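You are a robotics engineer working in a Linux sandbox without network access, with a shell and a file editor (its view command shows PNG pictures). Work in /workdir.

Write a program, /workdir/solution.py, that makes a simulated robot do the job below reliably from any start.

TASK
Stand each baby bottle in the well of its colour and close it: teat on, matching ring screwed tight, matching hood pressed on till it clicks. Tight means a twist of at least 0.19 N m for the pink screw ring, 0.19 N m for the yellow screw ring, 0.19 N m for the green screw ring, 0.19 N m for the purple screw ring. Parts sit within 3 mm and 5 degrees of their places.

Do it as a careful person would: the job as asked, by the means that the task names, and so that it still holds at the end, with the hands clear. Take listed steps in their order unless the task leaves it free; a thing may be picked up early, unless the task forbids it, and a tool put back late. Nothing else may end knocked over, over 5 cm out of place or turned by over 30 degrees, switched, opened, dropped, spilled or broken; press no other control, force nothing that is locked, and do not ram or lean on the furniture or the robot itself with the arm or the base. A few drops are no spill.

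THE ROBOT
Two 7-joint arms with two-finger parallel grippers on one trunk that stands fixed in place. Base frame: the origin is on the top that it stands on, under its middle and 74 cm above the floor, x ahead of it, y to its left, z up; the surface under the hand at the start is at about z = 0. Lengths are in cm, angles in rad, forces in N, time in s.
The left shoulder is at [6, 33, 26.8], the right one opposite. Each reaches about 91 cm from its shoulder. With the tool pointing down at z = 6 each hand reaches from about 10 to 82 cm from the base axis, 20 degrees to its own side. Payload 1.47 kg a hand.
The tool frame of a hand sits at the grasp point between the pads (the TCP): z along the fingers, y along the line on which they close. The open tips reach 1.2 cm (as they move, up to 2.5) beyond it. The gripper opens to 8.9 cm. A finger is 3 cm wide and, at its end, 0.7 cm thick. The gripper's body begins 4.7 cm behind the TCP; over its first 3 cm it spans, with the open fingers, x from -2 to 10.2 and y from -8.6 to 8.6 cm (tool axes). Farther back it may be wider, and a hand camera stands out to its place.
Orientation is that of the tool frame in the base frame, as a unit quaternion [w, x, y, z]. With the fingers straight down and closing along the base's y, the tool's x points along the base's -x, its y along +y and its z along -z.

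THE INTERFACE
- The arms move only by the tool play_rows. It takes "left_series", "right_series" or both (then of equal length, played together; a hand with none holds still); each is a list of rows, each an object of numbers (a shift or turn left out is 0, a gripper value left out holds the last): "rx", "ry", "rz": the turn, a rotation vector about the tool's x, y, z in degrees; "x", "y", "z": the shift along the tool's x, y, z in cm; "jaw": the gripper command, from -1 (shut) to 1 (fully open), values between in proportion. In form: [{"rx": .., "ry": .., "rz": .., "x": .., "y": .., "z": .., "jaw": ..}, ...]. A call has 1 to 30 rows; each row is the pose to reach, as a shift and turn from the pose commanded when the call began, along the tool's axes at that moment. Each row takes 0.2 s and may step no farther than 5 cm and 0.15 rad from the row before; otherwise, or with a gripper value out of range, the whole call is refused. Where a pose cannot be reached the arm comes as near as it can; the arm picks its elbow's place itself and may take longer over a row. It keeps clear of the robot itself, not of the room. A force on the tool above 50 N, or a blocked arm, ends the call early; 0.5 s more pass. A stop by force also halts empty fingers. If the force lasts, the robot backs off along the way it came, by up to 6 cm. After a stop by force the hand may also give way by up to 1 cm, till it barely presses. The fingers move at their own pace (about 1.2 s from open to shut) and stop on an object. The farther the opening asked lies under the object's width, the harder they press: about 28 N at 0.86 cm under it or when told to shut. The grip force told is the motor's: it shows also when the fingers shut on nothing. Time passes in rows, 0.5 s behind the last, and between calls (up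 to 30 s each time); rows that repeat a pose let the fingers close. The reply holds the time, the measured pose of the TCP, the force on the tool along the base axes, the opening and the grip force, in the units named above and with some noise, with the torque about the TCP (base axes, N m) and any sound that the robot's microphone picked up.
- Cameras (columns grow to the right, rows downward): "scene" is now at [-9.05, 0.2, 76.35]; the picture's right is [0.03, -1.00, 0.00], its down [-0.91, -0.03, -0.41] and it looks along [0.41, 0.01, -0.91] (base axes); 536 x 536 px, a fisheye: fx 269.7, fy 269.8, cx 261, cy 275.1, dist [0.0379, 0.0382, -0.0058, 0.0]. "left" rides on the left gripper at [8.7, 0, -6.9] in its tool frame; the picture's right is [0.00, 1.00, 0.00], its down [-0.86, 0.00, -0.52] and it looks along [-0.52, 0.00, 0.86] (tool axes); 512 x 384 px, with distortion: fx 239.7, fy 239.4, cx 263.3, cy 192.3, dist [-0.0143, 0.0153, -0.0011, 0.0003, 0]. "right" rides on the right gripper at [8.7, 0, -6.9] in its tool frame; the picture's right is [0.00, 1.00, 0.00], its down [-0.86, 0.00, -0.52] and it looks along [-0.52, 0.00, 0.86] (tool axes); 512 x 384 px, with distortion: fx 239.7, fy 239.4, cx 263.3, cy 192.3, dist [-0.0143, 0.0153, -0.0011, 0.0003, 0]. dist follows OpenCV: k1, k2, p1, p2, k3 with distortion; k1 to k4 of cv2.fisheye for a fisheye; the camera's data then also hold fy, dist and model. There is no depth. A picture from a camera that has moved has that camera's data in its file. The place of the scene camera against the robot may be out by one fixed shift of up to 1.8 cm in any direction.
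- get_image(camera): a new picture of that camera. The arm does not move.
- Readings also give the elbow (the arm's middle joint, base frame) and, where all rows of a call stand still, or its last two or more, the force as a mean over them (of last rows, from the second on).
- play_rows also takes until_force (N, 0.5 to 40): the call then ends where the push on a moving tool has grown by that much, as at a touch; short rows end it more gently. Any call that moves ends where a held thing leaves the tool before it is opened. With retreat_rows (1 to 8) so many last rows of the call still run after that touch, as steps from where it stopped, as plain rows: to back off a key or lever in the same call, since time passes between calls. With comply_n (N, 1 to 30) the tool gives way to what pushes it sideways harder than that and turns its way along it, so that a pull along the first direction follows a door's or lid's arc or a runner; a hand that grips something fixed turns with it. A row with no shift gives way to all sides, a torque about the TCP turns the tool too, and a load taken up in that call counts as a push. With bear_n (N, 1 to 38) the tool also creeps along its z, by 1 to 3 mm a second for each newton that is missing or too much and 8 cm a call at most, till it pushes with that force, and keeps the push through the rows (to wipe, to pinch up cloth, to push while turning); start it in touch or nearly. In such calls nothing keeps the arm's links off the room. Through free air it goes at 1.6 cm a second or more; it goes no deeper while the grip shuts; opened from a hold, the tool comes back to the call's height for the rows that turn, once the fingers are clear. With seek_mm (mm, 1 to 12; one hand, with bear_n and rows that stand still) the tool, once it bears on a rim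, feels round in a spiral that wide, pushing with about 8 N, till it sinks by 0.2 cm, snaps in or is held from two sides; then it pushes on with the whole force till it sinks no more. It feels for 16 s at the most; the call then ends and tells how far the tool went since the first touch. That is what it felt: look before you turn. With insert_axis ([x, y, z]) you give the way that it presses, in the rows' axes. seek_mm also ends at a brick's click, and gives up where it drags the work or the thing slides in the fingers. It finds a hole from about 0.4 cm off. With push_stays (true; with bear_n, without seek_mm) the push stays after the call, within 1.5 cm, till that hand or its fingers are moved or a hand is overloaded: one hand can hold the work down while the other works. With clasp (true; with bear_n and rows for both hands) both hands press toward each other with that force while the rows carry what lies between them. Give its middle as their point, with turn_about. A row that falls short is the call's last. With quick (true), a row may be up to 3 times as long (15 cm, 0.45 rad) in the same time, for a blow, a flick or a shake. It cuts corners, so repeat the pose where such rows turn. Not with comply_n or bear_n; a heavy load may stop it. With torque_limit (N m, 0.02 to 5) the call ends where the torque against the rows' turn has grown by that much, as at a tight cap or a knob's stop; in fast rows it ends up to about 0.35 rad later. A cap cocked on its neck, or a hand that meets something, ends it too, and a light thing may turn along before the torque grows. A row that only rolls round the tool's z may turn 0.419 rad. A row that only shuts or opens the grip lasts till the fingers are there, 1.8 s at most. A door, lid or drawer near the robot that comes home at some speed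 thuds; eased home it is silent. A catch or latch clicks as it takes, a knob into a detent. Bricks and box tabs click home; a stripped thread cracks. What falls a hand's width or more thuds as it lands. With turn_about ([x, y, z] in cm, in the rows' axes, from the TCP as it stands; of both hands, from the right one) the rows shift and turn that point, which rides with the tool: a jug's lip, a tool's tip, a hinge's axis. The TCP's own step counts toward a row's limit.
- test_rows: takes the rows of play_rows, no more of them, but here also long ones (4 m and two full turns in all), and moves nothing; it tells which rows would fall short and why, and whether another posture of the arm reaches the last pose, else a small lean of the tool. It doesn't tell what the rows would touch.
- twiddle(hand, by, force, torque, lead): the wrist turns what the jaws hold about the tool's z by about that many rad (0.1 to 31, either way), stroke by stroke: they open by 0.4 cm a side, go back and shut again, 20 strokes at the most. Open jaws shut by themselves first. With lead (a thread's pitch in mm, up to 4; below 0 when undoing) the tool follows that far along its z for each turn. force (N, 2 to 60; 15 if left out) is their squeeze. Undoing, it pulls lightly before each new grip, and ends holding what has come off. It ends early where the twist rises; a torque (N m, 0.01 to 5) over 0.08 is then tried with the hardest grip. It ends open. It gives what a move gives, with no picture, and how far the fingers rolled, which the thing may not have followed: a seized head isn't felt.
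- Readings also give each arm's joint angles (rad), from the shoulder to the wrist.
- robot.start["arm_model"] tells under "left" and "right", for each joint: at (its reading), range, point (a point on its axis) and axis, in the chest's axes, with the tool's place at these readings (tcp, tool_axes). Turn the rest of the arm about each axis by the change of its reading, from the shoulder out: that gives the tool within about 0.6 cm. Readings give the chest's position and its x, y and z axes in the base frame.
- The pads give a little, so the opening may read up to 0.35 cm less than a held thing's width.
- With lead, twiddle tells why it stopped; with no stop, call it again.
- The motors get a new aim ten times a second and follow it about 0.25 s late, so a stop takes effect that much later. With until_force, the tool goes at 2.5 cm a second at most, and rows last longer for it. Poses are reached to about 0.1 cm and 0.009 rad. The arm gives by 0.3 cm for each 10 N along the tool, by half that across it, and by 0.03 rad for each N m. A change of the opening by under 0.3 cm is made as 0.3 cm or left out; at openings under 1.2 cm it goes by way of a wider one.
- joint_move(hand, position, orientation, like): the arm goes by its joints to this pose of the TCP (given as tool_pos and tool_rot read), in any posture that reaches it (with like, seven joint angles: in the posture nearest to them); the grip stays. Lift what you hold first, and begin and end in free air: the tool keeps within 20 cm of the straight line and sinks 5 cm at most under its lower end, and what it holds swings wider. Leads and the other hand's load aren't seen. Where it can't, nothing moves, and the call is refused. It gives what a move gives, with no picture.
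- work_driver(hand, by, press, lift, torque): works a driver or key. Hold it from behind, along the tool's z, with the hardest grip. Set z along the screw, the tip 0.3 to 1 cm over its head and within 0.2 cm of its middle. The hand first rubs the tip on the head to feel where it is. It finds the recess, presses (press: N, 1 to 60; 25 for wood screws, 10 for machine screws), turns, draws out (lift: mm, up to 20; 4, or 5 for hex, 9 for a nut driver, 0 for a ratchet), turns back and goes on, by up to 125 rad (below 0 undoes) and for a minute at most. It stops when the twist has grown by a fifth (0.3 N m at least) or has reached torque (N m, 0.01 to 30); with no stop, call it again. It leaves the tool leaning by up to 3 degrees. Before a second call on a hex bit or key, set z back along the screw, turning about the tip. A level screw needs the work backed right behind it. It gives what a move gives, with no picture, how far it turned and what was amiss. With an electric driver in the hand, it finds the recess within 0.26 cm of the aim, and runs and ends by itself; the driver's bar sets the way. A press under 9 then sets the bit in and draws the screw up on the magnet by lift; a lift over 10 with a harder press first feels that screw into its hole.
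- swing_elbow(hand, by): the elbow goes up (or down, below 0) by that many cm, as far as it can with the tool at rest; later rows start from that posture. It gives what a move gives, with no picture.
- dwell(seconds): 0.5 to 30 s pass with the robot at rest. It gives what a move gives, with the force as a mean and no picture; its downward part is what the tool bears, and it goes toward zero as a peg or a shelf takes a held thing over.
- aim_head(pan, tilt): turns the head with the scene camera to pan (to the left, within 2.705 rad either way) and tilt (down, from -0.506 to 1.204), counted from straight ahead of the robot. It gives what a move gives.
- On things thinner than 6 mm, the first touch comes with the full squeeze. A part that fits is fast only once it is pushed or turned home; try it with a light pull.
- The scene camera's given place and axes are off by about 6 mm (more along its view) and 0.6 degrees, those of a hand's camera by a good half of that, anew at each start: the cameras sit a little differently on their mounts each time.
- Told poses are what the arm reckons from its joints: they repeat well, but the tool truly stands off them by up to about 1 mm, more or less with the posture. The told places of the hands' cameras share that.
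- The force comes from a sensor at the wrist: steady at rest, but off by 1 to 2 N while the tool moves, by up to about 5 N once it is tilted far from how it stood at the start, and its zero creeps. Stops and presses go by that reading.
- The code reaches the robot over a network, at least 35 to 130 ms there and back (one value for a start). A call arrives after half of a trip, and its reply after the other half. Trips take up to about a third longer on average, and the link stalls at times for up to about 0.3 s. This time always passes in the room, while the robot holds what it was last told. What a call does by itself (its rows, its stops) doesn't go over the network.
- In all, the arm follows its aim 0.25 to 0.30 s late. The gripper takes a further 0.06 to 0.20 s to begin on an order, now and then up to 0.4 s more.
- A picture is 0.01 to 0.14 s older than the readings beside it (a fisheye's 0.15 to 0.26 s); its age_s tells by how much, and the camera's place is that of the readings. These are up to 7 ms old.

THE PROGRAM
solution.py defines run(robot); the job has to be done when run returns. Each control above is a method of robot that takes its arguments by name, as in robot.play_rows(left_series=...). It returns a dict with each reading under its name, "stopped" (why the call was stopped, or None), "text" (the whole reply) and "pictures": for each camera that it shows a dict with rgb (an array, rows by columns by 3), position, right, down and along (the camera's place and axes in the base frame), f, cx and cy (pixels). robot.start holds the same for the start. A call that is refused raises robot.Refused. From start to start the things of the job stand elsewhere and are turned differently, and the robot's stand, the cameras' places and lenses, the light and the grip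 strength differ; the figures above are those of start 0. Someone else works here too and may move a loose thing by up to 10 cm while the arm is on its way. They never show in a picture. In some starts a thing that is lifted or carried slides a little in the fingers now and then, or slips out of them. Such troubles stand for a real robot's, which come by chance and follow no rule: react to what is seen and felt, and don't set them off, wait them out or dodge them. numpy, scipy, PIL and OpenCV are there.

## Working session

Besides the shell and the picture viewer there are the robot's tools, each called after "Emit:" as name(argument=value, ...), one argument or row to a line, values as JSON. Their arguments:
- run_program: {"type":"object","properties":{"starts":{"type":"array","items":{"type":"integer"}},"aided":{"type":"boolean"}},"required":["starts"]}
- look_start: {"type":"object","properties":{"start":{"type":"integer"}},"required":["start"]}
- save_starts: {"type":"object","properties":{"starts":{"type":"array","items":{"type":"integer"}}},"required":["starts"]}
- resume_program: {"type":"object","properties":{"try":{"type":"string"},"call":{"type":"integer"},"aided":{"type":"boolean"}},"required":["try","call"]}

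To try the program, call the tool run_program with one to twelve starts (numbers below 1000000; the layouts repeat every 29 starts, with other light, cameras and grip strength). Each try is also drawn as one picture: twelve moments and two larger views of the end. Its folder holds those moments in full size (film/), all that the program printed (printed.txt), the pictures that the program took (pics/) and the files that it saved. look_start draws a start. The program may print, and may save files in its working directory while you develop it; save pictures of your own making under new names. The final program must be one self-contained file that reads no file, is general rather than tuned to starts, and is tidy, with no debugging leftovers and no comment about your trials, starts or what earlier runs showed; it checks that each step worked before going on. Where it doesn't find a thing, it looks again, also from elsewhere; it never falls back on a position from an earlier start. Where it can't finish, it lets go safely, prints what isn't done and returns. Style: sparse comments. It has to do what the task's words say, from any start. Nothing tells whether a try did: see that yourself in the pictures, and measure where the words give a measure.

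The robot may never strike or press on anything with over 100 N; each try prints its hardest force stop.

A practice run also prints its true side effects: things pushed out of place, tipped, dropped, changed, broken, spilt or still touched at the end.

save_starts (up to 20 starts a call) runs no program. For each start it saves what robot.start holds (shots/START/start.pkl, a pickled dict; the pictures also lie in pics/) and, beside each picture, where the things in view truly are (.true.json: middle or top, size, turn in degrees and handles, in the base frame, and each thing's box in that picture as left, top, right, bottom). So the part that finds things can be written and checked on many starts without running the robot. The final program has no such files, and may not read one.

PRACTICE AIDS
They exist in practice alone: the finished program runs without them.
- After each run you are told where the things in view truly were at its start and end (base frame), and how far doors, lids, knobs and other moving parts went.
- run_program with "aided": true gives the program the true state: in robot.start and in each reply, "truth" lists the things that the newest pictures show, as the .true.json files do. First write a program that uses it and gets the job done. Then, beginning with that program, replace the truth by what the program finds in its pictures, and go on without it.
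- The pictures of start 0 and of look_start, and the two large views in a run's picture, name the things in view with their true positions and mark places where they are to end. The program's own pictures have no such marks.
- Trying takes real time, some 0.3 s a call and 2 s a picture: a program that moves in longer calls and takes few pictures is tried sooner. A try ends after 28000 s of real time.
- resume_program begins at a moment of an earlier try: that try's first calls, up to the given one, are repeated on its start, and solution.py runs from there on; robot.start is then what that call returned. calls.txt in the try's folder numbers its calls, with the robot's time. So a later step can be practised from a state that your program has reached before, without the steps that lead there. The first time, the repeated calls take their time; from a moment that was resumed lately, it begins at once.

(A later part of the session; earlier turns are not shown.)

```bash
cd /workdir; cat src/5_plan.py src/6_job.py
```

```text
# ---------------------------------------------------------------- choosing how to hold the hand

@dataclass(frozen=True)
class Grip:
    tips: float       # height of the fingertips above the foot
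    opening: float
    closing: float
    held: tuple       # the opening read while the part is held
    passes_at: float  # height that the foot keeps on the way to its place
    aims_at: float    # its height for the last look
    rests_at: float   # its height when it has been set down there
    leeway: float     # how much higher it may come to rest
    push: float
    leans: tuple


LEANS = (0, 8, -8, 16, -16, 22, -24, 27, -32, -40)
GRIPS = {
    "bottle": Grip(7.0, 7.2, 0.0, (4.7, 5.7), 6.0, 4.4, WELL_FLOOR, 0.8, 9.0, (0, 8, -8, 16, -16, 22, 28, 35)),
    "teat": Grip(0.9, 5.8, 2.4, (2.45, 4.4), 14.0, 13.1, 11.9, 0.13, 2.5, LEANS),
    "ring": Grip(0.3, 7.0, 0.0, (5.1, 5.9), 17.5, 17.0, 11.85, 0.3, 4.0, LEANS),
    "hood": Grip(1.9, 7.0, 0.0, (4.9, 5.9), 17.5, 17.0, 13.0, 0.3, 4.0, LEANS),
}
HOVER = 21.0


def hold_point(kind, lean):
    """Where an upright part's foot lies in the tool frame, so that the pads' low corner keeps its height."""
    grip = GRIPS[kind]
    crossing = np.array([1.3 * lean, 0, reach(np.mean(grip.held))])
    height = grip.tips + (1.5 - abs(crossing[0])) * abs(np.sin(lean))
    return crossing - height * UP @ pointing_down(0, lean)


@dataclass
class Stance:
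    arm: Arm
    place: np.ndarray
    frame: np.ndarray
    lean: float
    fold: int
    cost: float
    above: np.ndarray
    joints: np.ndarray


@dataclass
class Grasp:
    """A part in a hand, with its foot and axis in the tool frame."""
    arm: Arm
    part: Part
    foot: np.ndarray
    axis: np.ndarray

    @property
    def lean(self):
        """The hand's lean at which the part is upright."""
        return np.arctan2(-self.axis[0], -self.axis[2])

    @property
    def pose(self):
        return Part(self.part.kind, self.part.colour, self.arm.place + self.arm.frame @ self.foot, self.arm.frame @ self.axis)

    def upright_at(self, foot):
        """The hand's pose that stands the part there."""
        across = self.arm.frame[:, 1]
        frame = pointing_down(np.arctan2(across[0], -across[1]), self.lean)
        return foot - frame @ self.foot, frame


def robot_distance(points, arms):
    """Distance to the robot's fixed parts: the arms' bases and the camera's pole."""
    gaps = [post_distance(points, np.zeros(2), 5.5, 7.0), post_distance(points, np.zeros(2), 4.0, 80.0)]
    gaps += [post_distance(points, arm.chain.base, 6.4, 33.0) for arm in arms]
    return reduce(np.minimum, gaps)


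def nearness(gap, tight, roomy):
    """A cost that is nothing at a roomy gap, 6 at a tight one and barred below it."""
    return np.where(gap < tight, np.inf, 6 * ramp(gap, roomy, tight) ** 2)


def stances(arm, arms, room, places, frames, leans, width, hover, between=()):
    """Which poses the arm can come down to from the hover height, cheapest first.

    The parts `between` the fingers only have to keep clear of the rest of the hand.
    """
    shape = hand_shape(width)
    hands = places[:, None] + shape @ frames.swapaxes(1, 2)
    cost = nearness(room.distance(hands, between).min(1), 0.2, 2.0) + nearness(hands[..., 2].min(1), 0.1, 0.2)
    cost += nearness(robot_distance(hands, arms).min(1), -0.3, 2.0) + np.abs(leans) / 0.2
    for part in between:
        cost += nearness(part.distance(hands[:, shape[:, 2] < -4]).min(1), 0.2, 0.8)
    index = np.argsort(cost)[:min(np.isfinite(cost).sum(), 150)]
    if not len(index):
        return []
    index, folds = (a.ravel() for a in np.meshgrid(index, range(len(Chain.FOLDS))))
    places, frames = places[index], frames[index]
    above = np.c_[places[:, :2], np.maximum(places[:, 2] + 3, hover)]
    joints, reached = arm.chain.solve(places, frames, folds)
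    joints_above, reached_above = arm.chain.solve(above, frames, folds, joints)
    cost = cost[index] + 4.0 * (folds > 0) + ramp(np.abs(joints[:, 6]), 1.8, 3.0) + ramp(joints[:, 3], 2.9, 3.1)
    cost += ((np.linalg.norm(places - arm.chain.base, axis=1) - 40) / 30) ** 2
    cost[~(reached & reached_above) | (np.abs(joints_above - joints).max(1) > 2)] = np.inf
    other = next(other for other in arms if other is not arm)
    for posture, tcp in ((joints, places), (joints_above, above)):
        upper, fore, wrist = arm.chain.links(posture)
        limbs = np.concatenate([upper[:, 3:], fore, wrist], 1)
        cost += nearness(np.minimum(robot_distance(limbs, arms), room.distance(limbs)).min(1) - 4.5, -1.0, 2.0) / 2
        cost += ramp(post_distance(limbs, other.chain.base, 0, 45).min(1), 24, 12) / 2
        gap = np.linalg.norm(((upper - tcp[:, None]) @ frames)[:, :, None] - shape[::7], axis=-1).min((1, 2))
        cost += nearness(gap - 6.0, -0.5, 2.0) / 2
    return [Stance(arm, places[i], frames[i], leans[index[i]], folds[i], cost[i], above[i], joints_above[i])
            for i in np.argsort(cost) if np.isfinite(cost[i])]


def stances_round(arm, arms, room, foot, holds, width, hover, between=()):
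    """Stances at any yaw round a foot; holds maps each lean to where the foot lies in the tool frame."""
    yaws, leans = (a.ravel() for a in np.meshgrid(np.radians(np.arange(0, 360, 10)), list(holds)))
    frames = np.array([pointing_down(yaw, lean) for yaw, lean in zip(yaws, leans)])
    places = foot - np.array([frame @ holds[lean] for frame, lean in zip(frames, leans)])
    return stances(arm, arms, room, places, frames, leans, width, hover, between)


def varied(choices, count):
    """The first few stances that differ clearly from each other."""
    kept = []
    for stance in choices:
        if all(stance.arm is not k.arm or stance.fold != k.fold or np.linalg.norm(stance.frame - k.frame) > 0.13 * len(kept) ** 0.5
               for k in kept):
            kept.append(stance)
            if len(kept) == count:
                break
    return kept


def descent(stance):
    return [(place, stance.frame) for place in np.linspace(stance.above, stance.place, 6)[1:]]


def dense(poses, step):
    """The way through the poses in rows of at most this step."""
    places, frames = np.array([p for p, _ in poses]), Rotation.from_matrix([f for _, f in poses])
    lengths = np.maximum(np.linalg.norm(np.diff(places, axis=0), axis=1) / step, (frames[:-1].inv() * frames[1:]).magnitude() / 0.12)
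    marks = np.r_[0, np.cumsum(lengths + 1e-6)]
    at = np.linspace(0, marks[-1], int(marks[-1]) + 2)[1:]
    return list(zip(np.array([np.interp(at, marks, c) for c in places.T]).T, Slerp(marks, frames)(at).as_matrix()))


# ---------------------------------------------------------------- the job

SWING_HEIGHT = 34.0
TABLE = (np.array([31.0, 0.0, 0.0]), (37, 88))


class Job:
    def __init__(self, robot):
        self.robot, self.room = robot, Room()
        self.arms = [Arm(robot, side) for side in ("left", "right")]
        self.play = {colour: np.zeros(3) for colour in COLOURS}

    # ------------------------------------------------------------ getting about

    def other(self, arm):
        return self.arms[arm is self.arms[0]]

    def swing(self, arm, place, frame, fold=0, joints=None, busy_at=None):
        """Takes the hand, high above everything, to a pose at least as high."""
        self.withdraw(arm)
        self.park(self.other(arm), place if busy_at is None else busy_at)
        joints, _ = arm.chain.solve(place[None], frame[None], np.array([fold]), joints)
        arm.parked = None
        arm.swing(place, frame, joints[0])

    def gate(self, arm, place):
        """The high place from which the hand comes down to another."""
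        spots = grid(np.r_[place[:2], SWING_HEIGHT], 30, 1.0)
        own, other = (np.linalg.norm((spots - a.chain.base)[:, :2], axis=1) for a in (arm, self.other(arm)))
        fitting = (own > 26) & (own < 60) & (other > 26) & (np.hypot(spots[:, 0], spots[:, 1]) > 20) & (spots[:, 0] > 6)
        return spots[np.argmin(np.linalg.norm(spots - place, axis=1) + 100 * ~fitting)]

    def withdraw(self, arm):
        if arm.place[2] < SWING_HEIGHT - 2:
            arm.rise(HOVER)
            arm.move(self.gate(arm, arm.place), step=4.5)

    def park(self, arm, busy_at):
        """Turns the arm away from where the other hand is to work."""
        near = np.linalg.norm((busy_at - arm.chain.base)[:2]) < 34
        away = (arm.outward * arm.chain.heading(2 * arm.chain.base - busy_at)) % (2 * np.pi)
        heading = arm.outward * (np.clip(away, 1.3, 2.85) if near else 1.5)
        if arm.parked is None or near and abs(arm.parked - heading) > 0.2:
            self.withdraw(arm)
            place, frame = arm.chain.base + 48 * level(heading) + UP * 44, pointing_down(heading)
            arm.swing(place, frame, arm.chain.solve(place[None], frame[None], np.array([0]))[0][0])
            arm.parked = heading

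    def enter(self, stance, width, busy_at=None):
        """Brings the empty hand to the stance's hover height; False if the arm cannot go down from there."""
        arm = stance.arm
        try:
            self.swing(arm, self.gate(arm, stance.place), stance.frame, stance.fold, stance.joints[None],
                       stance.place if busy_at is None else busy_at)
        except self.robot.Refused as refusal:
            debug("refused", refusal)
            return False
        if not arm.can_follow(arm.line(stance.above, stance.frame, 4.0) + descent(stance)):
            return False
        arm.move(stance.above, stance.frame, width, step=4.0)
        return True

    # ------------------------------------------------------------ looking round

    def overview(self, arm, headings, radius=36.0):
        views = []
        for heading in np.radians(headings) * arm.outward:
            frame = pointing_down(heading, np.radians(-31))
            self.swing(arm, arm.chain.base + (radius - 3.9) * level(heading) + UP * 37.6, frame)
            views.append(arm.look())
        return views

    def find_wells(self, views):
        feet = grid(TABLE[0] + UP * RACK_TOP, TABLE[1], 0.5)
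        found = {colour: search(views, "well", colour, feet) for colour in COLOURS}
        if not all(found.values()):
            return {}
        wells = {colour: hits[0][1] for colour, hits in found.items()}
        gaps = sorted(np.linalg.norm(a - b) for a in wells.values() for b in wells.values())[4::2]
        return wells if np.abs(np.array(gaps) - np.array([1, 1, 1, 2, 2, 3]) * WELL_PITCH).max() < 2.5 else {}

    def calibrate(self, arm):
        wells = np.array(list(self.room.wells.values()))
        out = (wells.mean(0) - arm.chain.base) * [1, 1, 0]
        spot = arm.chain.base + unit(out) * np.clip(np.linalg.norm(out), 26, 48)
        self.swing(arm, spot + UP * SWING_HEIGHT, pointing_down(arm.chain.heading(spot) - 2.3))
        views = []
        for bearing, height in ((-135, 20), (-45, 29), (45, 20), (135, 29), (90, 24), (0, 20), (-90, 24)):
            frame = pointing_down(arm.chain.heading(spot) + np.radians(bearing))
            if not arm.can_follow(arm.line(spot + UP * height, frame, 3.0)):
                continue
            arm.move(spot + UP * height, frame)
            views.append(arm.look())
            result = calibrate(views, self.room.wells) if len(views) >= 4 else None
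            if result:
                arm.mount, arm.wells = result
                return views
        raise Setback(f"the {arm.side} camera does not show the rack clearly")

    def find_parts(self, views):
        feet, hits = grid(*TABLE, 0.5), []
        feet = feet[(self.room.rack_distance(feet) > 1.5) & (robot_distance(feet, self.arms) > 1.0)]
        if self.room.card:
            feet = feet[Room(card=self.room.card).distance(feet) > 0]
        wanted = [(kind, colour) for kind in ("bottle", "ring", "hood") for colour in COLOURS] + [("teat", None)] * 4
        for kind, colour in dict.fromkeys(wanted):
            hits += [(score, kind, colour, foot)
                     for score, foot, _ in search(views, kind, colour, feet, count=2 + wanted.count((kind, colour)))]
        for score, kind, colour, foot in sorted(hits, key=lambda hit: -hit[0]):
            if (kind, colour) in wanted and all(np.linalg.norm(foot - part.foot) > 3.8 for part in self.room.parts):
                wanted.remove((kind, colour))
                self.room.parts.append(Part(kind, colour, foot))
                debug("found", kind, colour, foot, score)
            else:
                debug("  rejected", kind, colour, foot, score)
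        return wanted

    def prepare(self):
        for arm in self.arms:
            arm.move(np.r_[arm.place[:2], SWING_HEIGHT + 2], width=FULL_OPEN)
        views = {arm: self.overview(arm, (-65, -5, 55)[::order]) for arm, order in zip(self.arms, (1, -1))}
        self.room.wells = self.find_wells(sum(views.values(), []))
        if not self.room.wells:
            raise Setback("the rack was not found")
        for arm in self.arms[::-1]:
            views[arm] += self.calibrate(arm)
            for view in views[arm]:
                view.set_mount(arm.mount)
                view.mask_hand()
        self.room.wells = {colour: np.mean([arm.wells[colour] for arm in self.arms], 0) for colour in COLOURS}
        views = sum(views.values(), [])
        self.room.card = find_card(views)
        debug("missing", self.find_parts(views))
```

```bash
cd /workdir; cat src/7_work.py src/dev.py
```

```text
    # ------------------------------------------------------------ keeping track of the parts

    def locate(self, view, part, half=1.5):
        """Where the part stands, if the view shows it within `half` of where it was."""
        feet = grid(part.foot, half, 0.25 if half < 2 else 0.5)
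        for other in self.room.parts:
            if other is not part and not other.home and tone(other.colour) == tone(part.colour):
                feet = feet[np.linalg.norm(feet - other.foot, axis=1) > 3.5]
        feet = feet[self.room.rack_distance(feet) > 1.5]
        for score, start, _ in search([view], part.kind, part.colour, feet):
            foot, _, quality = fit([view], part.kind, part.colour, start, UP, LEVEL)
            debug("locate", part, half, "score", score, "quality", quality, foot)
            if quality > 0.5 and score > (0.08 if half < 2 else 0.25):
                return foot
        return None

    def follow_part(self, arm, part):
        """Looks at the part; True if it is still about where it was."""
        view = arm.look()
        foot = self.locate(view, part)
        if foot is None:
            foot = self.locate(view, part, 13.0)
        if foot is None:
            raise Setback(f"the {part} is not where it was")
        still = np.linalg.norm(foot - part.foot) < 1.0
        part.foot = foot
        return still

    def inspect(self, grasp, view, resting=False):
        """Finds how the part lies in the hand."""
        arm, pose = grasp.arm, grasp.pose
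        across = arm.frame[:, 1]
        ahead = np.cross(UP, across)
        squash = np.eye(3) - np.outer(across, across) * (1 - arm.width / 3.5) * (pose.kind == "teat")
        shifts, pivots = ([0.3 * ahead, 0.05 * across], ()) if resting else ([0.1 * ahead, 0.05 * across, 0.2 * UP], 0.03 * across)
        foot, axis, quality = fit([view], pose.kind, pose.colour, pose.foot, pose.axis, shifts, pivots,
                                  arm.place + arm.frame[:, 2] * 1.5, squash)
        debug("in hand", pose, "quality", quality, "shift", (foot - pose.foot) @ arm.frame, "pivot",
              np.degrees(np.cross(pose.axis, axis) @ across), "foot", foot)
        if quality > 0.35:
            grasp.foot, grasp.axis = (foot - arm.place) @ arm.frame, axis @ arm.frame
        return quality

    def sight_seat(self, arm, view, colour):
        """Corrects the place of the well, or of the bottle that stands in it."""
        if self.stack(colour):
            kind, start = "bottle", np.r_[self.seat(arm, "bottle", colour)[:2], WELL_FLOOR]
        else:
            kind, start = "well", arm.wells[colour]
        foot, _, quality = fit([view], kind, colour, start, UP, 0.1 * LEVEL)
        debug("seat", kind, colour, "quality", quality, "shift", foot - start, foot)
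        if quality > 0.35 and np.linalg.norm((foot - arm.wells[colour])[:2]) < 0.5:
            self.play[colour] = (foot - arm.wells[colour]) * [1, 1, 0]

    # ------------------------------------------------------------ picking up and setting down

    def stack(self, colour):
        return [part for part in self.room.parts if part.home == colour]

    def seat(self, arm, kind, colour):
        return np.r_[(arm.wells[colour] + self.play[colour])[:2], GRIPS[kind].rests_at]

    def choices(self, part, colour):
        """Stances to pick the part up with, ordered by how well they also suit setting it in its place."""
        grip, rated = GRIPS[part.kind], []
        holds = {lean: hold_point(part.kind, lean) for lean in np.radians(grip.leans)}
        for arm in self.arms:
            picks = stances_round(arm, self.arms, self.room, part.foot, holds, grip.opening, HOVER, [part])
            puts = stances_round(arm, self.arms, self.room, self.seat(arm, part.kind, colour),
                                 {s.lean: holds[s.lean] for s in picks}, grip.opening, HOVER + 3, self.stack(colour)) if picks else []
            best = {}
            for put in puts:
                best.setdefault(put.lean, put.cost)
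            rated += [(pick.cost + best[pick.lean], pick) for pick in picks if pick.lean in best]
        return [pick for _, pick in sorted(rated, key=lambda entry: entry[0])]

    def pick(self, part, colour):
        grip = GRIPS[part.kind]
        for _ in range(4):
            stance = next((s for s in varied(self.choices(part, colour), 14) if self.enter(s, grip.opening)), None)
            if stance is None:
                raise Setback(f"the {part} is out of reach")
            arm, offset = stance.arm, stance.place - part.foot
            debug("pick", part, arm.side, "lean", np.degrees(stance.lean), "fold", stance.fold, "cost", stance.cost)
            for height in (part.height - grip.tips + 1.5, 0.0):
                if not self.follow_part(arm, part):
                    debug("MOVED", part)
                    break
                arm.settle(np.r_[(part.foot + offset)[:2], arm.aim[2]], stance.frame)
                if arm.lower(part.foot + offset + UP * height, 6):
                    debug("TOUCHED", part)
                    break
            else:
                arm.set_jaws(grip.closing)
                grasp = Grasp(arm, part, (part.foot - arm.place) @ arm.frame * [1, 0, 1], UP @ arm.frame)
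                if grip.held[0] < arm.width < grip.held[1] and self.inspect(grasp, arm.look(), resting=True) > 0.35:
                    self.room.parts.remove(part)
                    return grasp
                debug("MISSED", part)
                arm.set_jaws(grip.opening)
            arm.rise(HOVER)
        raise Setback(f"the {part} could not be picked up")

    def carry_path(self, arm, goal, load):
        """The lowest clear way to the stance's hover pose."""
        shares = np.linspace(0, 1, 21)[:, None]
        curve, frames, _, _ = arm.chain.forward(arm.joints + shares * (goal.joints - arm.joints))
        yaws = np.unwrap(np.arctan2(frames[:, 1, 1], frames[:, 0, 1]))
        spin = wrap(np.arctan2(goal.frame[1, 1], goal.frame[0, 1]) - np.arctan2(arm.frame[1, 1], arm.frame[0, 1]))
        spin += 2 * np.pi * np.round((yaws[-1] - yaws[0] - spin) / (2 * np.pi))
        frames = turn(shares * spin * UP) @ arm.frame
        straight = arm.place + shares * (goal.above - arm.place)
        shape = np.r_[hand_shape(arm.width), load]
        for height in goal.above[2] + np.array([0, 3, 6, 9, 14, 22]):
            for blend in (0, 0.5, 1):
                path = np.c_[(straight + blend * (curve - straight))[:, :2], np.full(len(shares), height)]
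                radius = np.linalg.norm((path - arm.chain.base)[:, :2], axis=1)
                points = path[:, None] + shape @ frames.swapaxes(1, 2)
                fixed = robot_distance(points, self.arms).min(1)
                if (radius.min() > min(24, radius[0] - 1, radius[-1] - 1) and self.room.distance(points).min() > 0.9
                        and fixed.min() > min(2, fixed[0] - 0.3, fixed[-1] - 0.3)):
                    yield path, frames

    def carry(self, grasp, colour):
        arm, kind = grasp.arm, grasp.part.kind
        grip, load = GRIPS[kind], Part(kind, None, grasp.foot, grasp.axis).shell()
        hover = grip.passes_at - (arm.frame @ grasp.foot)[2]
        goals = stances_round(arm, self.arms, self.room, self.seat(arm, kind, colour), {grasp.lean: grasp.foot},
                              grip.opening, hover, self.stack(colour))
        goals.sort(key=lambda goal: goal.cost + 0.4 * np.abs(goal.joints - arm.joints)[[2, 4, 6]].sum())
        for goal in varied(goals, 8):
            for path, frames in islice(self.carry_path(arm, goal, load), 2):
                poses = dense([(arm.place, arm.frame)] + list(zip(path, frames)) + [(goal.above, goal.frame)], 3.0)
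                if arm.can_follow(poses + descent(goal)):
                    debug("carry at", path[0, 2], "goal cost", goal.cost)
                    if not arm.follow(poses) or not grip.held[0] < arm.width < grip.held[1]:
                        raise Setback(f"the {grasp.part} was lost on the way: {arm.stopped}")
                    return
        raise Setback(f"no way to carry the {grasp.part}")

    def insert(self, grasp, colour):
        """Lowers the part into its place; it is let go only once it has gone all the way down."""
        arm, part = grasp.arm, grasp.part
        grip = GRIPS[part.kind]
        for attempt in range(6):
            view = arm.look()
            self.inspect(grasp, view)
            self.sight_seat(arm, view.without(grasp.pose.shell()), colour)
            seat = self.seat(arm, part.kind, colour) + level(2.4 * attempt) * 0.06 * max(attempt - 1, 0)
            arm.settle(*grasp.upright_at(np.r_[seat[:2], grip.aims_at]))
            touched = arm.lower(grasp.upright_at(seat - UP * 0.5)[0], grip.push, 0.25)
            high = grasp.pose.foot[2] - seat[2]
            debug("put", part, touched, "high", high, "off", grasp.pose.foot - seat, arm.force)
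            if touched and high < grip.leeway:
                break
            arm.move(grasp.upright_at(np.r_[seat[:2], grip.aims_at])[0])
        else:
            raise Setback(f"the {part} does not go into its place")
        if part.kind == "hood":
            arm.lower(arm.place - UP * 1.4, 17, 0.1)
            debug("hood", arm.place, "heard" in arm.text)
        self.inspect(grasp, arm.look())
        part.foot, part.axis, part.home = seat, UP, colour
        self.room.parts.append(part)
        arm.set_jaws(grip.opening)
        arm.rise(HOVER + 2)
        view = arm.look()
        self.sight_seat(arm, view, colour)
        debug("check", fit([view], part.kind, part.colour, seat, UP, 0.2 * LEVEL, 0.1 * LEVEL))

    def bring(self, part, colour):
        grasp = self.pick(part, colour)
        self.carry(grasp, colour)
        self.insert(grasp, colour)

    # ------------------------------------------------------------ closing a bottle

    def over_bottle(self, colour, height, width):
        return [stance for arm in self.arms for stance in
                stances_round(arm, self.arms, self.room, np.r_[self.seat(arm, "ring", colour)[:2], height],
                              {0.0: np.zeros(3)}, width, HOVER + 1, self.stack(colour))]

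    def screw(self, colour):
        choices = [s for s in self.over_bottle(colour, 14.3, 7.0) if s.fold == 0]
        arm = choices[0].arm
        sign = np.sign(arm.chain.forward(choices[0].joints[None])[3][0, 6, 2])
        stance = max((s for s in choices if s.arm is arm), key=lambda s: s.joints[6] * sign)
        if not self.enter(stance, 7.0):
            raise Setback("no way to screw")
        self.sight_seat(arm, arm.look(), colour)
        spot = self.seat(arm, "ring", colour) * [1, 1, 0]
        span = 5.2
        inward = unit(arm.chain.base - spot)
        for stroke, (height, press) in enumerate([(14.3, 11), (14.0, 11), (13.8, 11), (15.0, 37), (15.0, 37)]):
            arm.settle(spot + UP * height, stance.frame)
            arm.set_jaws(4.0)
            debug("stroke", stroke, "width", arm.width, arm.place)
            if press < 20:
                arm.roll(span, 0.3, bear_n=press, torque_limit=0.25)
            else:
                arm.play([{"z": 0.0}] * 6, bear_n=press)
                debug("  pressed", arm.place - spot, arm.force, arm.torque, "inward", inward)
                arm.roll(1.2, 0.06, bear_n=press, torque_limit=0.35)
            debug("  turned", arm.stopped, arm.place - spot, arm.force, arm.torque, arm.width)
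            done = turn_of(stance.frame.T @ arm.frame)[2] % (2 * np.pi)
            arm.move(arm.place + UP * (press * 0.045), width=None)
            arm.set_jaws(7.0)
            arm.move(spot + UP * 17.0)
            arm.roll(-done, 0.4)
        arm.rise(HOVER + 3)
        arm.look()

    def press(self, colour):
        stance = self.over_bottle(colour, 19.6, 1.0)[0]
        if not self.enter(stance, 0.0):
            raise Setback("no way to press")
        arm = stance.arm
        arm.settle(stance.above, stance.frame)
        arm.set_jaws(0)
        arm.lower(stance.place - UP, 3, 0.25)
        debug("hood touch", arm.place, arm.force, "heard" in arm.text)
        arm.lower(arm.place - UP * 1.6, 24, 0.1)
        debug("hood press", arm.place, arm.force, "heard" in arm.text)
        arm.rise(HOVER + 3)
        arm.look()

    def work(self):
        for kind in ("bottle", "teat", "ring", "hood"):
            for colour in COLOURS:
                try:
                    loose = [p for p in self.room.parts if p.kind == kind and p.colour in (None, colour) and not p.home]
                    part = max(loose, key=lambda p: p.foot[1])
                    debug("=====", colour, kind)
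                    self.bring(part, colour)
                    if kind == "ring":
                        self.screw(colour)
                    if kind == "hood":
                        self.press(colour)
                except Setback as setback:
                    print(colour, kind, setback)
                    debug("SETBACK", setback)
                    for arm in self.arms:
                        if arm.parked is None:
                            arm.look()
                            self.withdraw(arm)
                            arm.look()
                    return


def run(robot):
    job = Job(robot)
    job.prepare()
    job.work()


# ---- development harness
import pickle as _pickle, traceback as _tb
_LOG = []
_NOTES = []
np.set_printoptions(precision=2, suppress=True, linewidth=220)
def _fmt(x):
    if isinstance(x, (float, np.floating)): return f"{x:.2f}"
    if isinstance(x, (tuple, list)): return "(" + ", ".join(map(_fmt, x)) + ")"
    return str(x)
def debug(*a):
    _NOTES.append(f"[{len(_LOG)}] " + " ".join(map(_fmt, a)))
class _Spy:
    def __init__(s, robot):
        s._r = robot; s.Refused = robot.Refused; s.start = {k: v for k, v in robot.start.items() if k != "truth"}
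        s._log("start", {}, robot.start); _LOG.clear(); s.first = {k: v for k, v in robot.start.items()}
    def _log(s, name, args, r):
        e = {k: v for k, v in r.items() if k not in ("pictures", "arm_model")}
        e["pictures"] = {c: {k: v for k, v in p.items() if k != "rgb"} for c, p in (r.get("pictures") or {}).items()}
        _LOG.append((name, args, e))
    def __getattr__(s, name):
        def f(**k):
            try: r = getattr(s._r, name)(**k)
            except s.Refused as e:
                _LOG.append((name, k, {"refused": str(e)})); raise
            s._log(name, k, r)
            return {a: b for a, b in r.items() if a != "truth"}
        return f
_run = run
def run(robot):
    spy = _Spy(robot)
    try: _run(spy)
    except Exception:
        _NOTES.append(_tb.format_exc()); print(_tb.format_exc()[-400:])
    finally:
        _pickle.dump((spy.first, _LOG), open("log.pkl", "wb")); open("notes.txt", "w").write("\n".join(_NOTES) + "\n")
```

```bash
cd /workdir; ls runs; ls runs/023*/ | head; cat runs/023*/notes.txt | cut -c1-200 | tail -150; wc -l runs/023*/calls.txt; tail -2 runs/023*/calls.txt | cut -c1-200
```

```text
002_start1
004_start0
005_start0
006_start0
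007_start0
008_start0
009_start0
010_start0
011_start0
012_start0
013_start0
014_start0
015_start0
016_start0
017_start11
017_start15
017_start26
018_start15
019_start15
020_start0
021_start0
022_start0
023_start0
024_start0
025_start0
026_start0
027_start0
calls.txt
film
film.png
log.pkl
notes.txt
pics
printed.txt
solution.py
[165] seat bottle pink quality 0.72 shift [ 0.01 -0.05  0.  ] [24.81 13.21  0.8 ]
[167] put teat True high -0.02 off [ 0.02 -0.05 -0.02] [0.6 0.3 0.5]
[168] in hand teat quality 1.00 shift [ 0.03  0.01 -0.02] pivot 0.29 foot [24.84 13.13 11.89]
[171] seat bottle pink quality 0.76 shift [ 0.03 -0.    0.  ] [24.84 13.21  0.8 ]
[171] check ([24.84 13.16 11.9 ], [-0.01  0.02  1.  ], 1.00)
[171] ===== yellow teat
[175] test every row is in reach
[176] pick teat right lean -8.00 fold 0 cost 2.61
[177] locate teat 1.50 score 0.55 quality 1.00 [ 8.35 18.71  0.  ]
[180] locate teat 1.50 score 0.55 quality 1.00 [ 8.37 18.76  0.  ]
[184] in hand teat quality 1.00 shift [-0.   -0.01 -0.  ] pivot 0.00 foot [ 8.37 18.74 -0.  ]
[185] test every row is in reach
[185] carry at 18.50 goal cost 0.71
[187] in hand teat quality 0.82 shift [ 0.1  -0.02 -0.06] pivot 1.04 foot [24.95  4.24 14.89]
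[187] seat bottle yellow quality 0.64 shift [0.   0.06 0.  ] [24.98  4.17  0.8 ]
[189] put teat True high 0.03 off [0.08 0.13 0.03] [0.2 0.2 0.4]
[190] in hand teat quality 0.95 shift [-0.01 -0.02 -0.06] pivot 0.03 foot [25.06  4.27 11.99]
[193] seat bottle yellow quality 0.65 shift [-0.04  0.05  0.  ] [24.94  4.22  0.8 ]
[193] check ([25.1   4.15 11.9 ], [-0.   -0.05  1.  ], 0.97)
[193] ===== green teat
[196] test every row is in reach
[197] pick teat right lean 8.00 fold 0 cost 1.46
[198] locate teat 1.50 score 0.55 quality 1.00 [ 32.8  -10.87   0.  ]
[201] locate teat 1.50 score 0.24 quality 0.70 [ 32.93 -10.86   0.  ]
[205] in hand teat quality 0.51 shift [ 0.06  0.01 -0.01] pivot 0.00 foot [ 32.99 -10.85  -0.  ]
[206] test every row is in reach
[206] carry at 18.48 goal cost 0.71
[208] in hand teat quality 1.00 shift [-0.02  0.01 -0.07] pivot 0.12 foot [24.93 -4.52 14.99]
[208] seat bottle green quality 0.71 shift [0.01 0.05 0.  ] [24.98 -4.5   0.8 ]
[210] put teat True high 0.09 off [ 0.02 -0.    0.09] [ 0.2  0.  -0.1]
[211] in hand teat quality 1.00 shift [ 0.   -0.03  0.05] pivot 0.08 foot [24.98 -4.48 11.93]
[214] seat bottle green quality 0.75 shift [0.01 0.02 0.  ] [24.99 -4.49  0.8 ]
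[214] check ([24.96 -4.5  11.9 ], [-0.02 -0.01  1.  ], 0.88)
[214] ===== purple teat
[218] test every row is in reach
[219] pick teat left lean 0.00 fold 0 cost 1.49
[220] locate teat 1.50 score 0.55 quality 1.00 [ 18.61 -21.34   0.  ]
[223] locate teat 1.50 score 0.55 quality 1.00 [ 18.65 -21.37   0.  ]
[227] in hand teat quality 1.00 shift [0.03 0.   0.  ] pivot 0.00 foot [ 18.67 -21.39  -0.  ]
[228] test every row is in reach
[228] carry at 18.24 goal cost 0.16
[230] in hand teat quality 0.98 shift [-0.03  0.    0.04] pivot -0.26 foot [ 24.99 -12.94  14.8 ]
[230] seat bottle purple quality 0.86 shift [0.01 0.01 0.  ] [ 25.04 -13.02   0.8 ]
[232] put teat True high -0.05 off [ 0.06 -0.03 -0.05] [ 0.5 -0.5  1.7]
[233] in hand teat quality 1.00 shift [ 0.01  0.01 -0.02] pivot 0.13 foot [ 25.09 -13.07  11.87]
[236] seat bottle purple quality 0.75 shift [-0.02  0.02  0.  ] [ 25.02 -13.     0.8 ]
[236] check ([ 25.05 -13.07  11.9 ], [0.01 0.01 1.  ], 0.95)
[236] ===== pink ring
[240] test every row is in reach
[241] pick pink ring right lean 0.00 fold 0 cost 0.07
[242] locate pink ring 1.50 score 0.55 quality 1.00 [ 35.52 -20.63   0.  ]
[246] locate pink ring 1.50 score 0.55 quality 1.00 [ 35.54 -20.63   0.  ]
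[249] in hand pink ring quality 1.00 shift [0.02 0.02 0.  ] pivot 0.00 foot [ 35.57 -20.61  -0.  ]
[250] test every row is in reach
[250] carry at 20.01 goal cost 0.18
[252] in hand pink ring quality 1.00 shift [-0.08 -0.    0.  ] pivot -0.51 foot [25.   12.95 17.55]
[252] seat bottle pink quality 0.79 shift [-0.09 -0.05  0.  ] [24.86 12.93  0.8 ]
[254] put pink ring True high 0.54 off [ 0.09 -0.    0.54] [-0.1  0.3  0. ]
[256] in hand pink ring quality 1.00 shift [-0.02 -0.02  0.01] pivot -0.81 foot [24.77 12.84 16.92]
[256] seat bottle pink quality 0.82 shift [-0.02  0.03  0.  ] [24.85 12.96  0.8 ]
[258] put pink ring True high -0.05 off [ 0.06  0.06 -0.05] [0.6 0.6 0.3]
[259] in hand pink ring quality 0.80 shift [0.01 0.01 0.01] pivot -0.61 foot [24.92 13.03 11.78]
[262] seat bottle pink quality 0.49 shift [0.05 0.09 0.  ] [24.89 13.05  0.8 ]
[262] check ([24.93 13.08 11.85], [0.02 0.04 1.  ], 0.88)
[266] test every row is in reach
[268] seat bottle pink quality 0.71 shift [0.06 0.   0.  ] [24.85 13.29  0.8 ]
[270] stroke 0 width 5.49 [24.81 13.31 14.35]
[271]   turned None [ 0.1  -0.09 13.97] [ 0.1  0.7 10.8] [0.18 0.07 0.  ] 5.49
[277] stroke 1 width 5.43 [24.83 13.27 13.97]
[278]   turned None [ 0.13 -0.15 13.6 ] [-0.4 -0.2 10.4] [0.09 0.17 0.03] 5.41
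[284] stroke 2 width 5.41 [24.79 13.34 13.77]
[285]   turned None [ 0.15 -0.17 13.73] [-0.3  1.3 11.5] [0.19 0.14 0.01] 5.41
[291] stroke 3 width 4.73 [24.81 13.26 15.01]
[292]   pressed [ 0.31 -0.3  14.81] [-4.   7.1 36.6] [0.15 0.65 0.  ] inward [-0.69  0.72  0.  ]
[293]   turned stopped in row 6 (left hand): the torque grew by the amount asked; the commanded pose is now the measured one [ 0.33 -0.18 14.85] [-0.3  0.6  1.8] [-0.05  0.19  0.01] 4.68
[299] stroke 4 width 4.84 [24.85 13.31 14.99]
[300]   pressed [ 0.38 -0.47 14.85] [-3.7  5.7 37.7] [ 0.08  0.43 -0.07] inward [-0.69  0.72  0.  ]
[301]   turned stopped in row 3 (left hand): the torque grew by the amount asked; the commanded pose is now the measured one [ 0.29 -0.36 14.84] [-0.6  1.7  3.1] [0.03 0.19 0.  ] 4.84
[307] ===== yellow ring
[311] test every row is in reach
[312] pick yellow ring right lean 0.00 fold 0 cost 0.70
[313] locate yellow ring 1.50 score 0.55 quality 1.00 [ 30.13 -42.73   0.  ]
[317] locate yellow ring 1.50 score 0.55 quality 1.00 [ 30.14 -42.68   0.  ]
[321] in hand yellow ring quality 1.00 shift [-0.03 -0.03 -0.  ] pivot 0.00 foot [ 30.13 -42.71   0.  ]
[322] test every row is in reach
[322] carry at 20.00 goal cost 0.03
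[324] in hand yellow ring quality 0.77 shift [ 0.09 -0.01 -0.01] pivot -0.73 foot [24.71  4.27 17.45]
[324] seat bottle yellow quality 0.66 shift [ 0.06 -0.06  0.  ] [25.    4.16  0.8 ]
[326] put yellow ring True high -0.02 off [-0.04 -0.05 -0.02] [ 0.2 -0.6  0.1]
[327] in hand yellow ring quality 0.88 shift [ 0.02 -0.02 -0.01] pivot 0.20 foot [24.94  4.11 11.84]
[330] seat bottle yellow quality 0.61 shift [-0.07 -0.02  0.  ] [24.93  4.14  0.8 ]
[330] check ([24.93  4.13 11.85], [-0.02  0.04  1.  ], 0.86)
[334] test every row is in reach
[336] seat bottle yellow quality 0.62 shift [ 0.02 -0.04  0.  ] [24.92  4.33  0.8 ]
[338] stroke 0 width 5.51 [24.91  4.35 14.3 ]
[339]   turned None [ 0.15 -0.06 13.89] [ 0.9  2.8 10.2] [0.17 0.06 0.01] 5.51
[345] stroke 1 width 5.51 [24.94  4.35 14.01]
[346]   turned None [ 0.14 -0.09 13.7 ] [ 2.2  3.3 10.9] [ 0.17 -0.08  0.02] 5.51
[352] stroke 2 width 5.56 [24.89  4.36 13.82]
[353]   turned None [ 0.11 -0.09 13.68] [ 0.1  3.9 10.9] [0.25 0.1  0.02] 5.56
[359] stroke 3 width 4.84 [24.92  4.36 15.01]
[360]   pressed [ 0.26 -0.33 14.85] [-4.2  7.1 36.1] [ 0.18  0.41 -0.06] inward [-0.55  0.83  0.  ]
[361]   turned stopped in row 12 (left hand): the torque grew by the amount asked; the commanded pose is now the measured one [ 0.08 -0.49 14.81] [-0.7  0.7  3.7] [0.07 0.16 0.01] 4.73
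[367] stroke 4 width 4.73 [24.91  4.37 15.02]
[368]   pressed [ 0.31 -0.35 14.83] [-4.2  7.5 37. ] [ 0.21  0.55 -0.15] inward [-0.55  0.83  0.  ]
[369]   turned stopped in row 3 (left hand): the torque grew by the amount asked; the commanded pose is now the measured one [ 0.29 -0.31 14.85] [-0.7  1.1  3.2] [ 0.15  0.15 -0.03] 4.68
[375] ===== green ring
[378] test every row is in reach
[379] pick green ring left lean 8.00 fold 0 cost 0.73
[380] locate green ring 1.50 score 0.55 quality 1.00 [34.27  2.28  0.  ]
[384] locate green ring 1.50 score 0.55 quality 1.00 [34.27  2.27  0.  ]
[387] in hand green ring quality 0.95 shift [-0.    0.01  0.  ] pivot 0.00 foot [34.27  2.3  -0.  ]
[388] test every row is in reach
[388] carry at 20.21 goal cost 0.71
[390] in hand green ring quality 1.00 shift [-0.03  0.01 -0.04] pivot 0.02 foot [24.97 -4.24 17.56]
[390] seat bottle green quality 0.75 shift [0.01 0.   0.  ] [25.04 -4.26  0.8 ]
[392] put green ring True high -0.08 off [-0.02  0.04 -0.08] [0.5 0.  1. ]
[393] in hand green ring quality 0.79 shift [-0.    0.02  0.04] pivot -0.11 foot [24.99 -4.23 11.73]
[396] seat bottle green quality 0.79 shift [-0.01  0.03  0.  ] [25.03 -4.23  0.8 ]
[396] check ([25.05 -4.27 11.85], [-0. -0.  1.], 0.94)
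[399] test every row is in reach
[401] seat bottle green quality 0.71 shift [-0.03  0.    0.  ] [25.   -4.23  0.8 ]
[403] stroke 0 width 5.49 [24.99 -4.2  14.27]
[404]   turned None [ 0.09 -0.23 13.82] [-0.2  1.1 11.4] [0.07 0.09 0.01] 5.41
[410] stroke 1 width 5.36 [24.94 -4.27 13.95]
[411]   turned None [ 0.09 -0.14 13.64] [0.  1.8 9.9] [0.13 0.08 0.03] 5.36
[417] stroke 2 width 5.41 [24.97 -4.24 13.79]
[418]   turned None [ 0.1  -0.21 13.75] [ 0.1  0.5 10.7] [ 0.24 -0.04  0.01] 5.41
[424] stroke 3 width 4.73 [24.93 -4.21 15.01]
[425]   pressed [ 0.23 -0.44 14.85] [-3.8  7.6 36.1] [0.24 0.32 0.08] inward [-0.45  0.89  0.  ]
[426]   turned stopped in row 8 (left hand): the torque grew by the amount asked; the commanded pose is now the measured one [ 0.15 -0.35 14.89] [-0.2  1.7  3.9] [ 0.16  0.17 -0.02] 4.73
[432] stroke 4 width 4.76 [24.98 -4.27 14.99]
[433]   pressed [ 0.27 -0.57 14.88] [-4.8  6.7 36. ] [0.2  0.46 0.06] inward [-0.45  0.89  0.  ]
[434]   turned stopped in row 3 (left hand): the torque grew by the amount asked; the commanded pose is now the measured one [ 0.17 -0.5  14.87] [-0.2  1.6  3.7] [ 0.11  0.21 -0.04] 4.76
[440] ===== purple ring
[444] test every row is in reach
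[445] pick purple ring right lean 8.00 fold 0 cost 2.78
[446] locate purple ring 1.50 score 0.55 quality 1.00 [17.89 28.59  0.  ]
[450] locate purple ring 1.50 score 0.55 quality 1.00 [17.93 28.62  0.  ]
[453] in hand purple ring quality 1.00 shift [ 0.05  0.02 -0.01] pivot 0.00 foot [17.99 28.62 -0.  ]
[454] test every row is in reach
[454] carry at 20.16 goal cost 0.79
[456] in hand purple ring quality 1.00 shift [-0.02  0.01  0.05] pivot -0.00 foot [ 24.7  -13.23  17.34]
[456] seat bottle purple quality 0.74 shift [0.07 0.07 0.  ] [ 24.98 -13.16   0.8 ]
[458] put purple ring True high -0.07 off [-0.07 -0.05 -0.07] [ 0.2 -0.7 -0.4]
[459] in hand purple ring quality 0.81 shift [-0.02  0.02 -0.02] pivot 0.17 foot [ 24.89 -13.2   11.81]
[462] seat bottle purple quality 0.82 shift [-0.1  -0.03  0.  ] [ 24.88 -13.19   0.8 ]
[462] check ([ 24.87 -13.24  11.85], [ 0.02 -0.02  1.  ], 0.94)
[465] refused it found no way there; nothing moved
[465] SETBACK no way to screw
465 runs/023_start0/calls.txt
464 769.4 s get_image
465 769.5 s get_image
```

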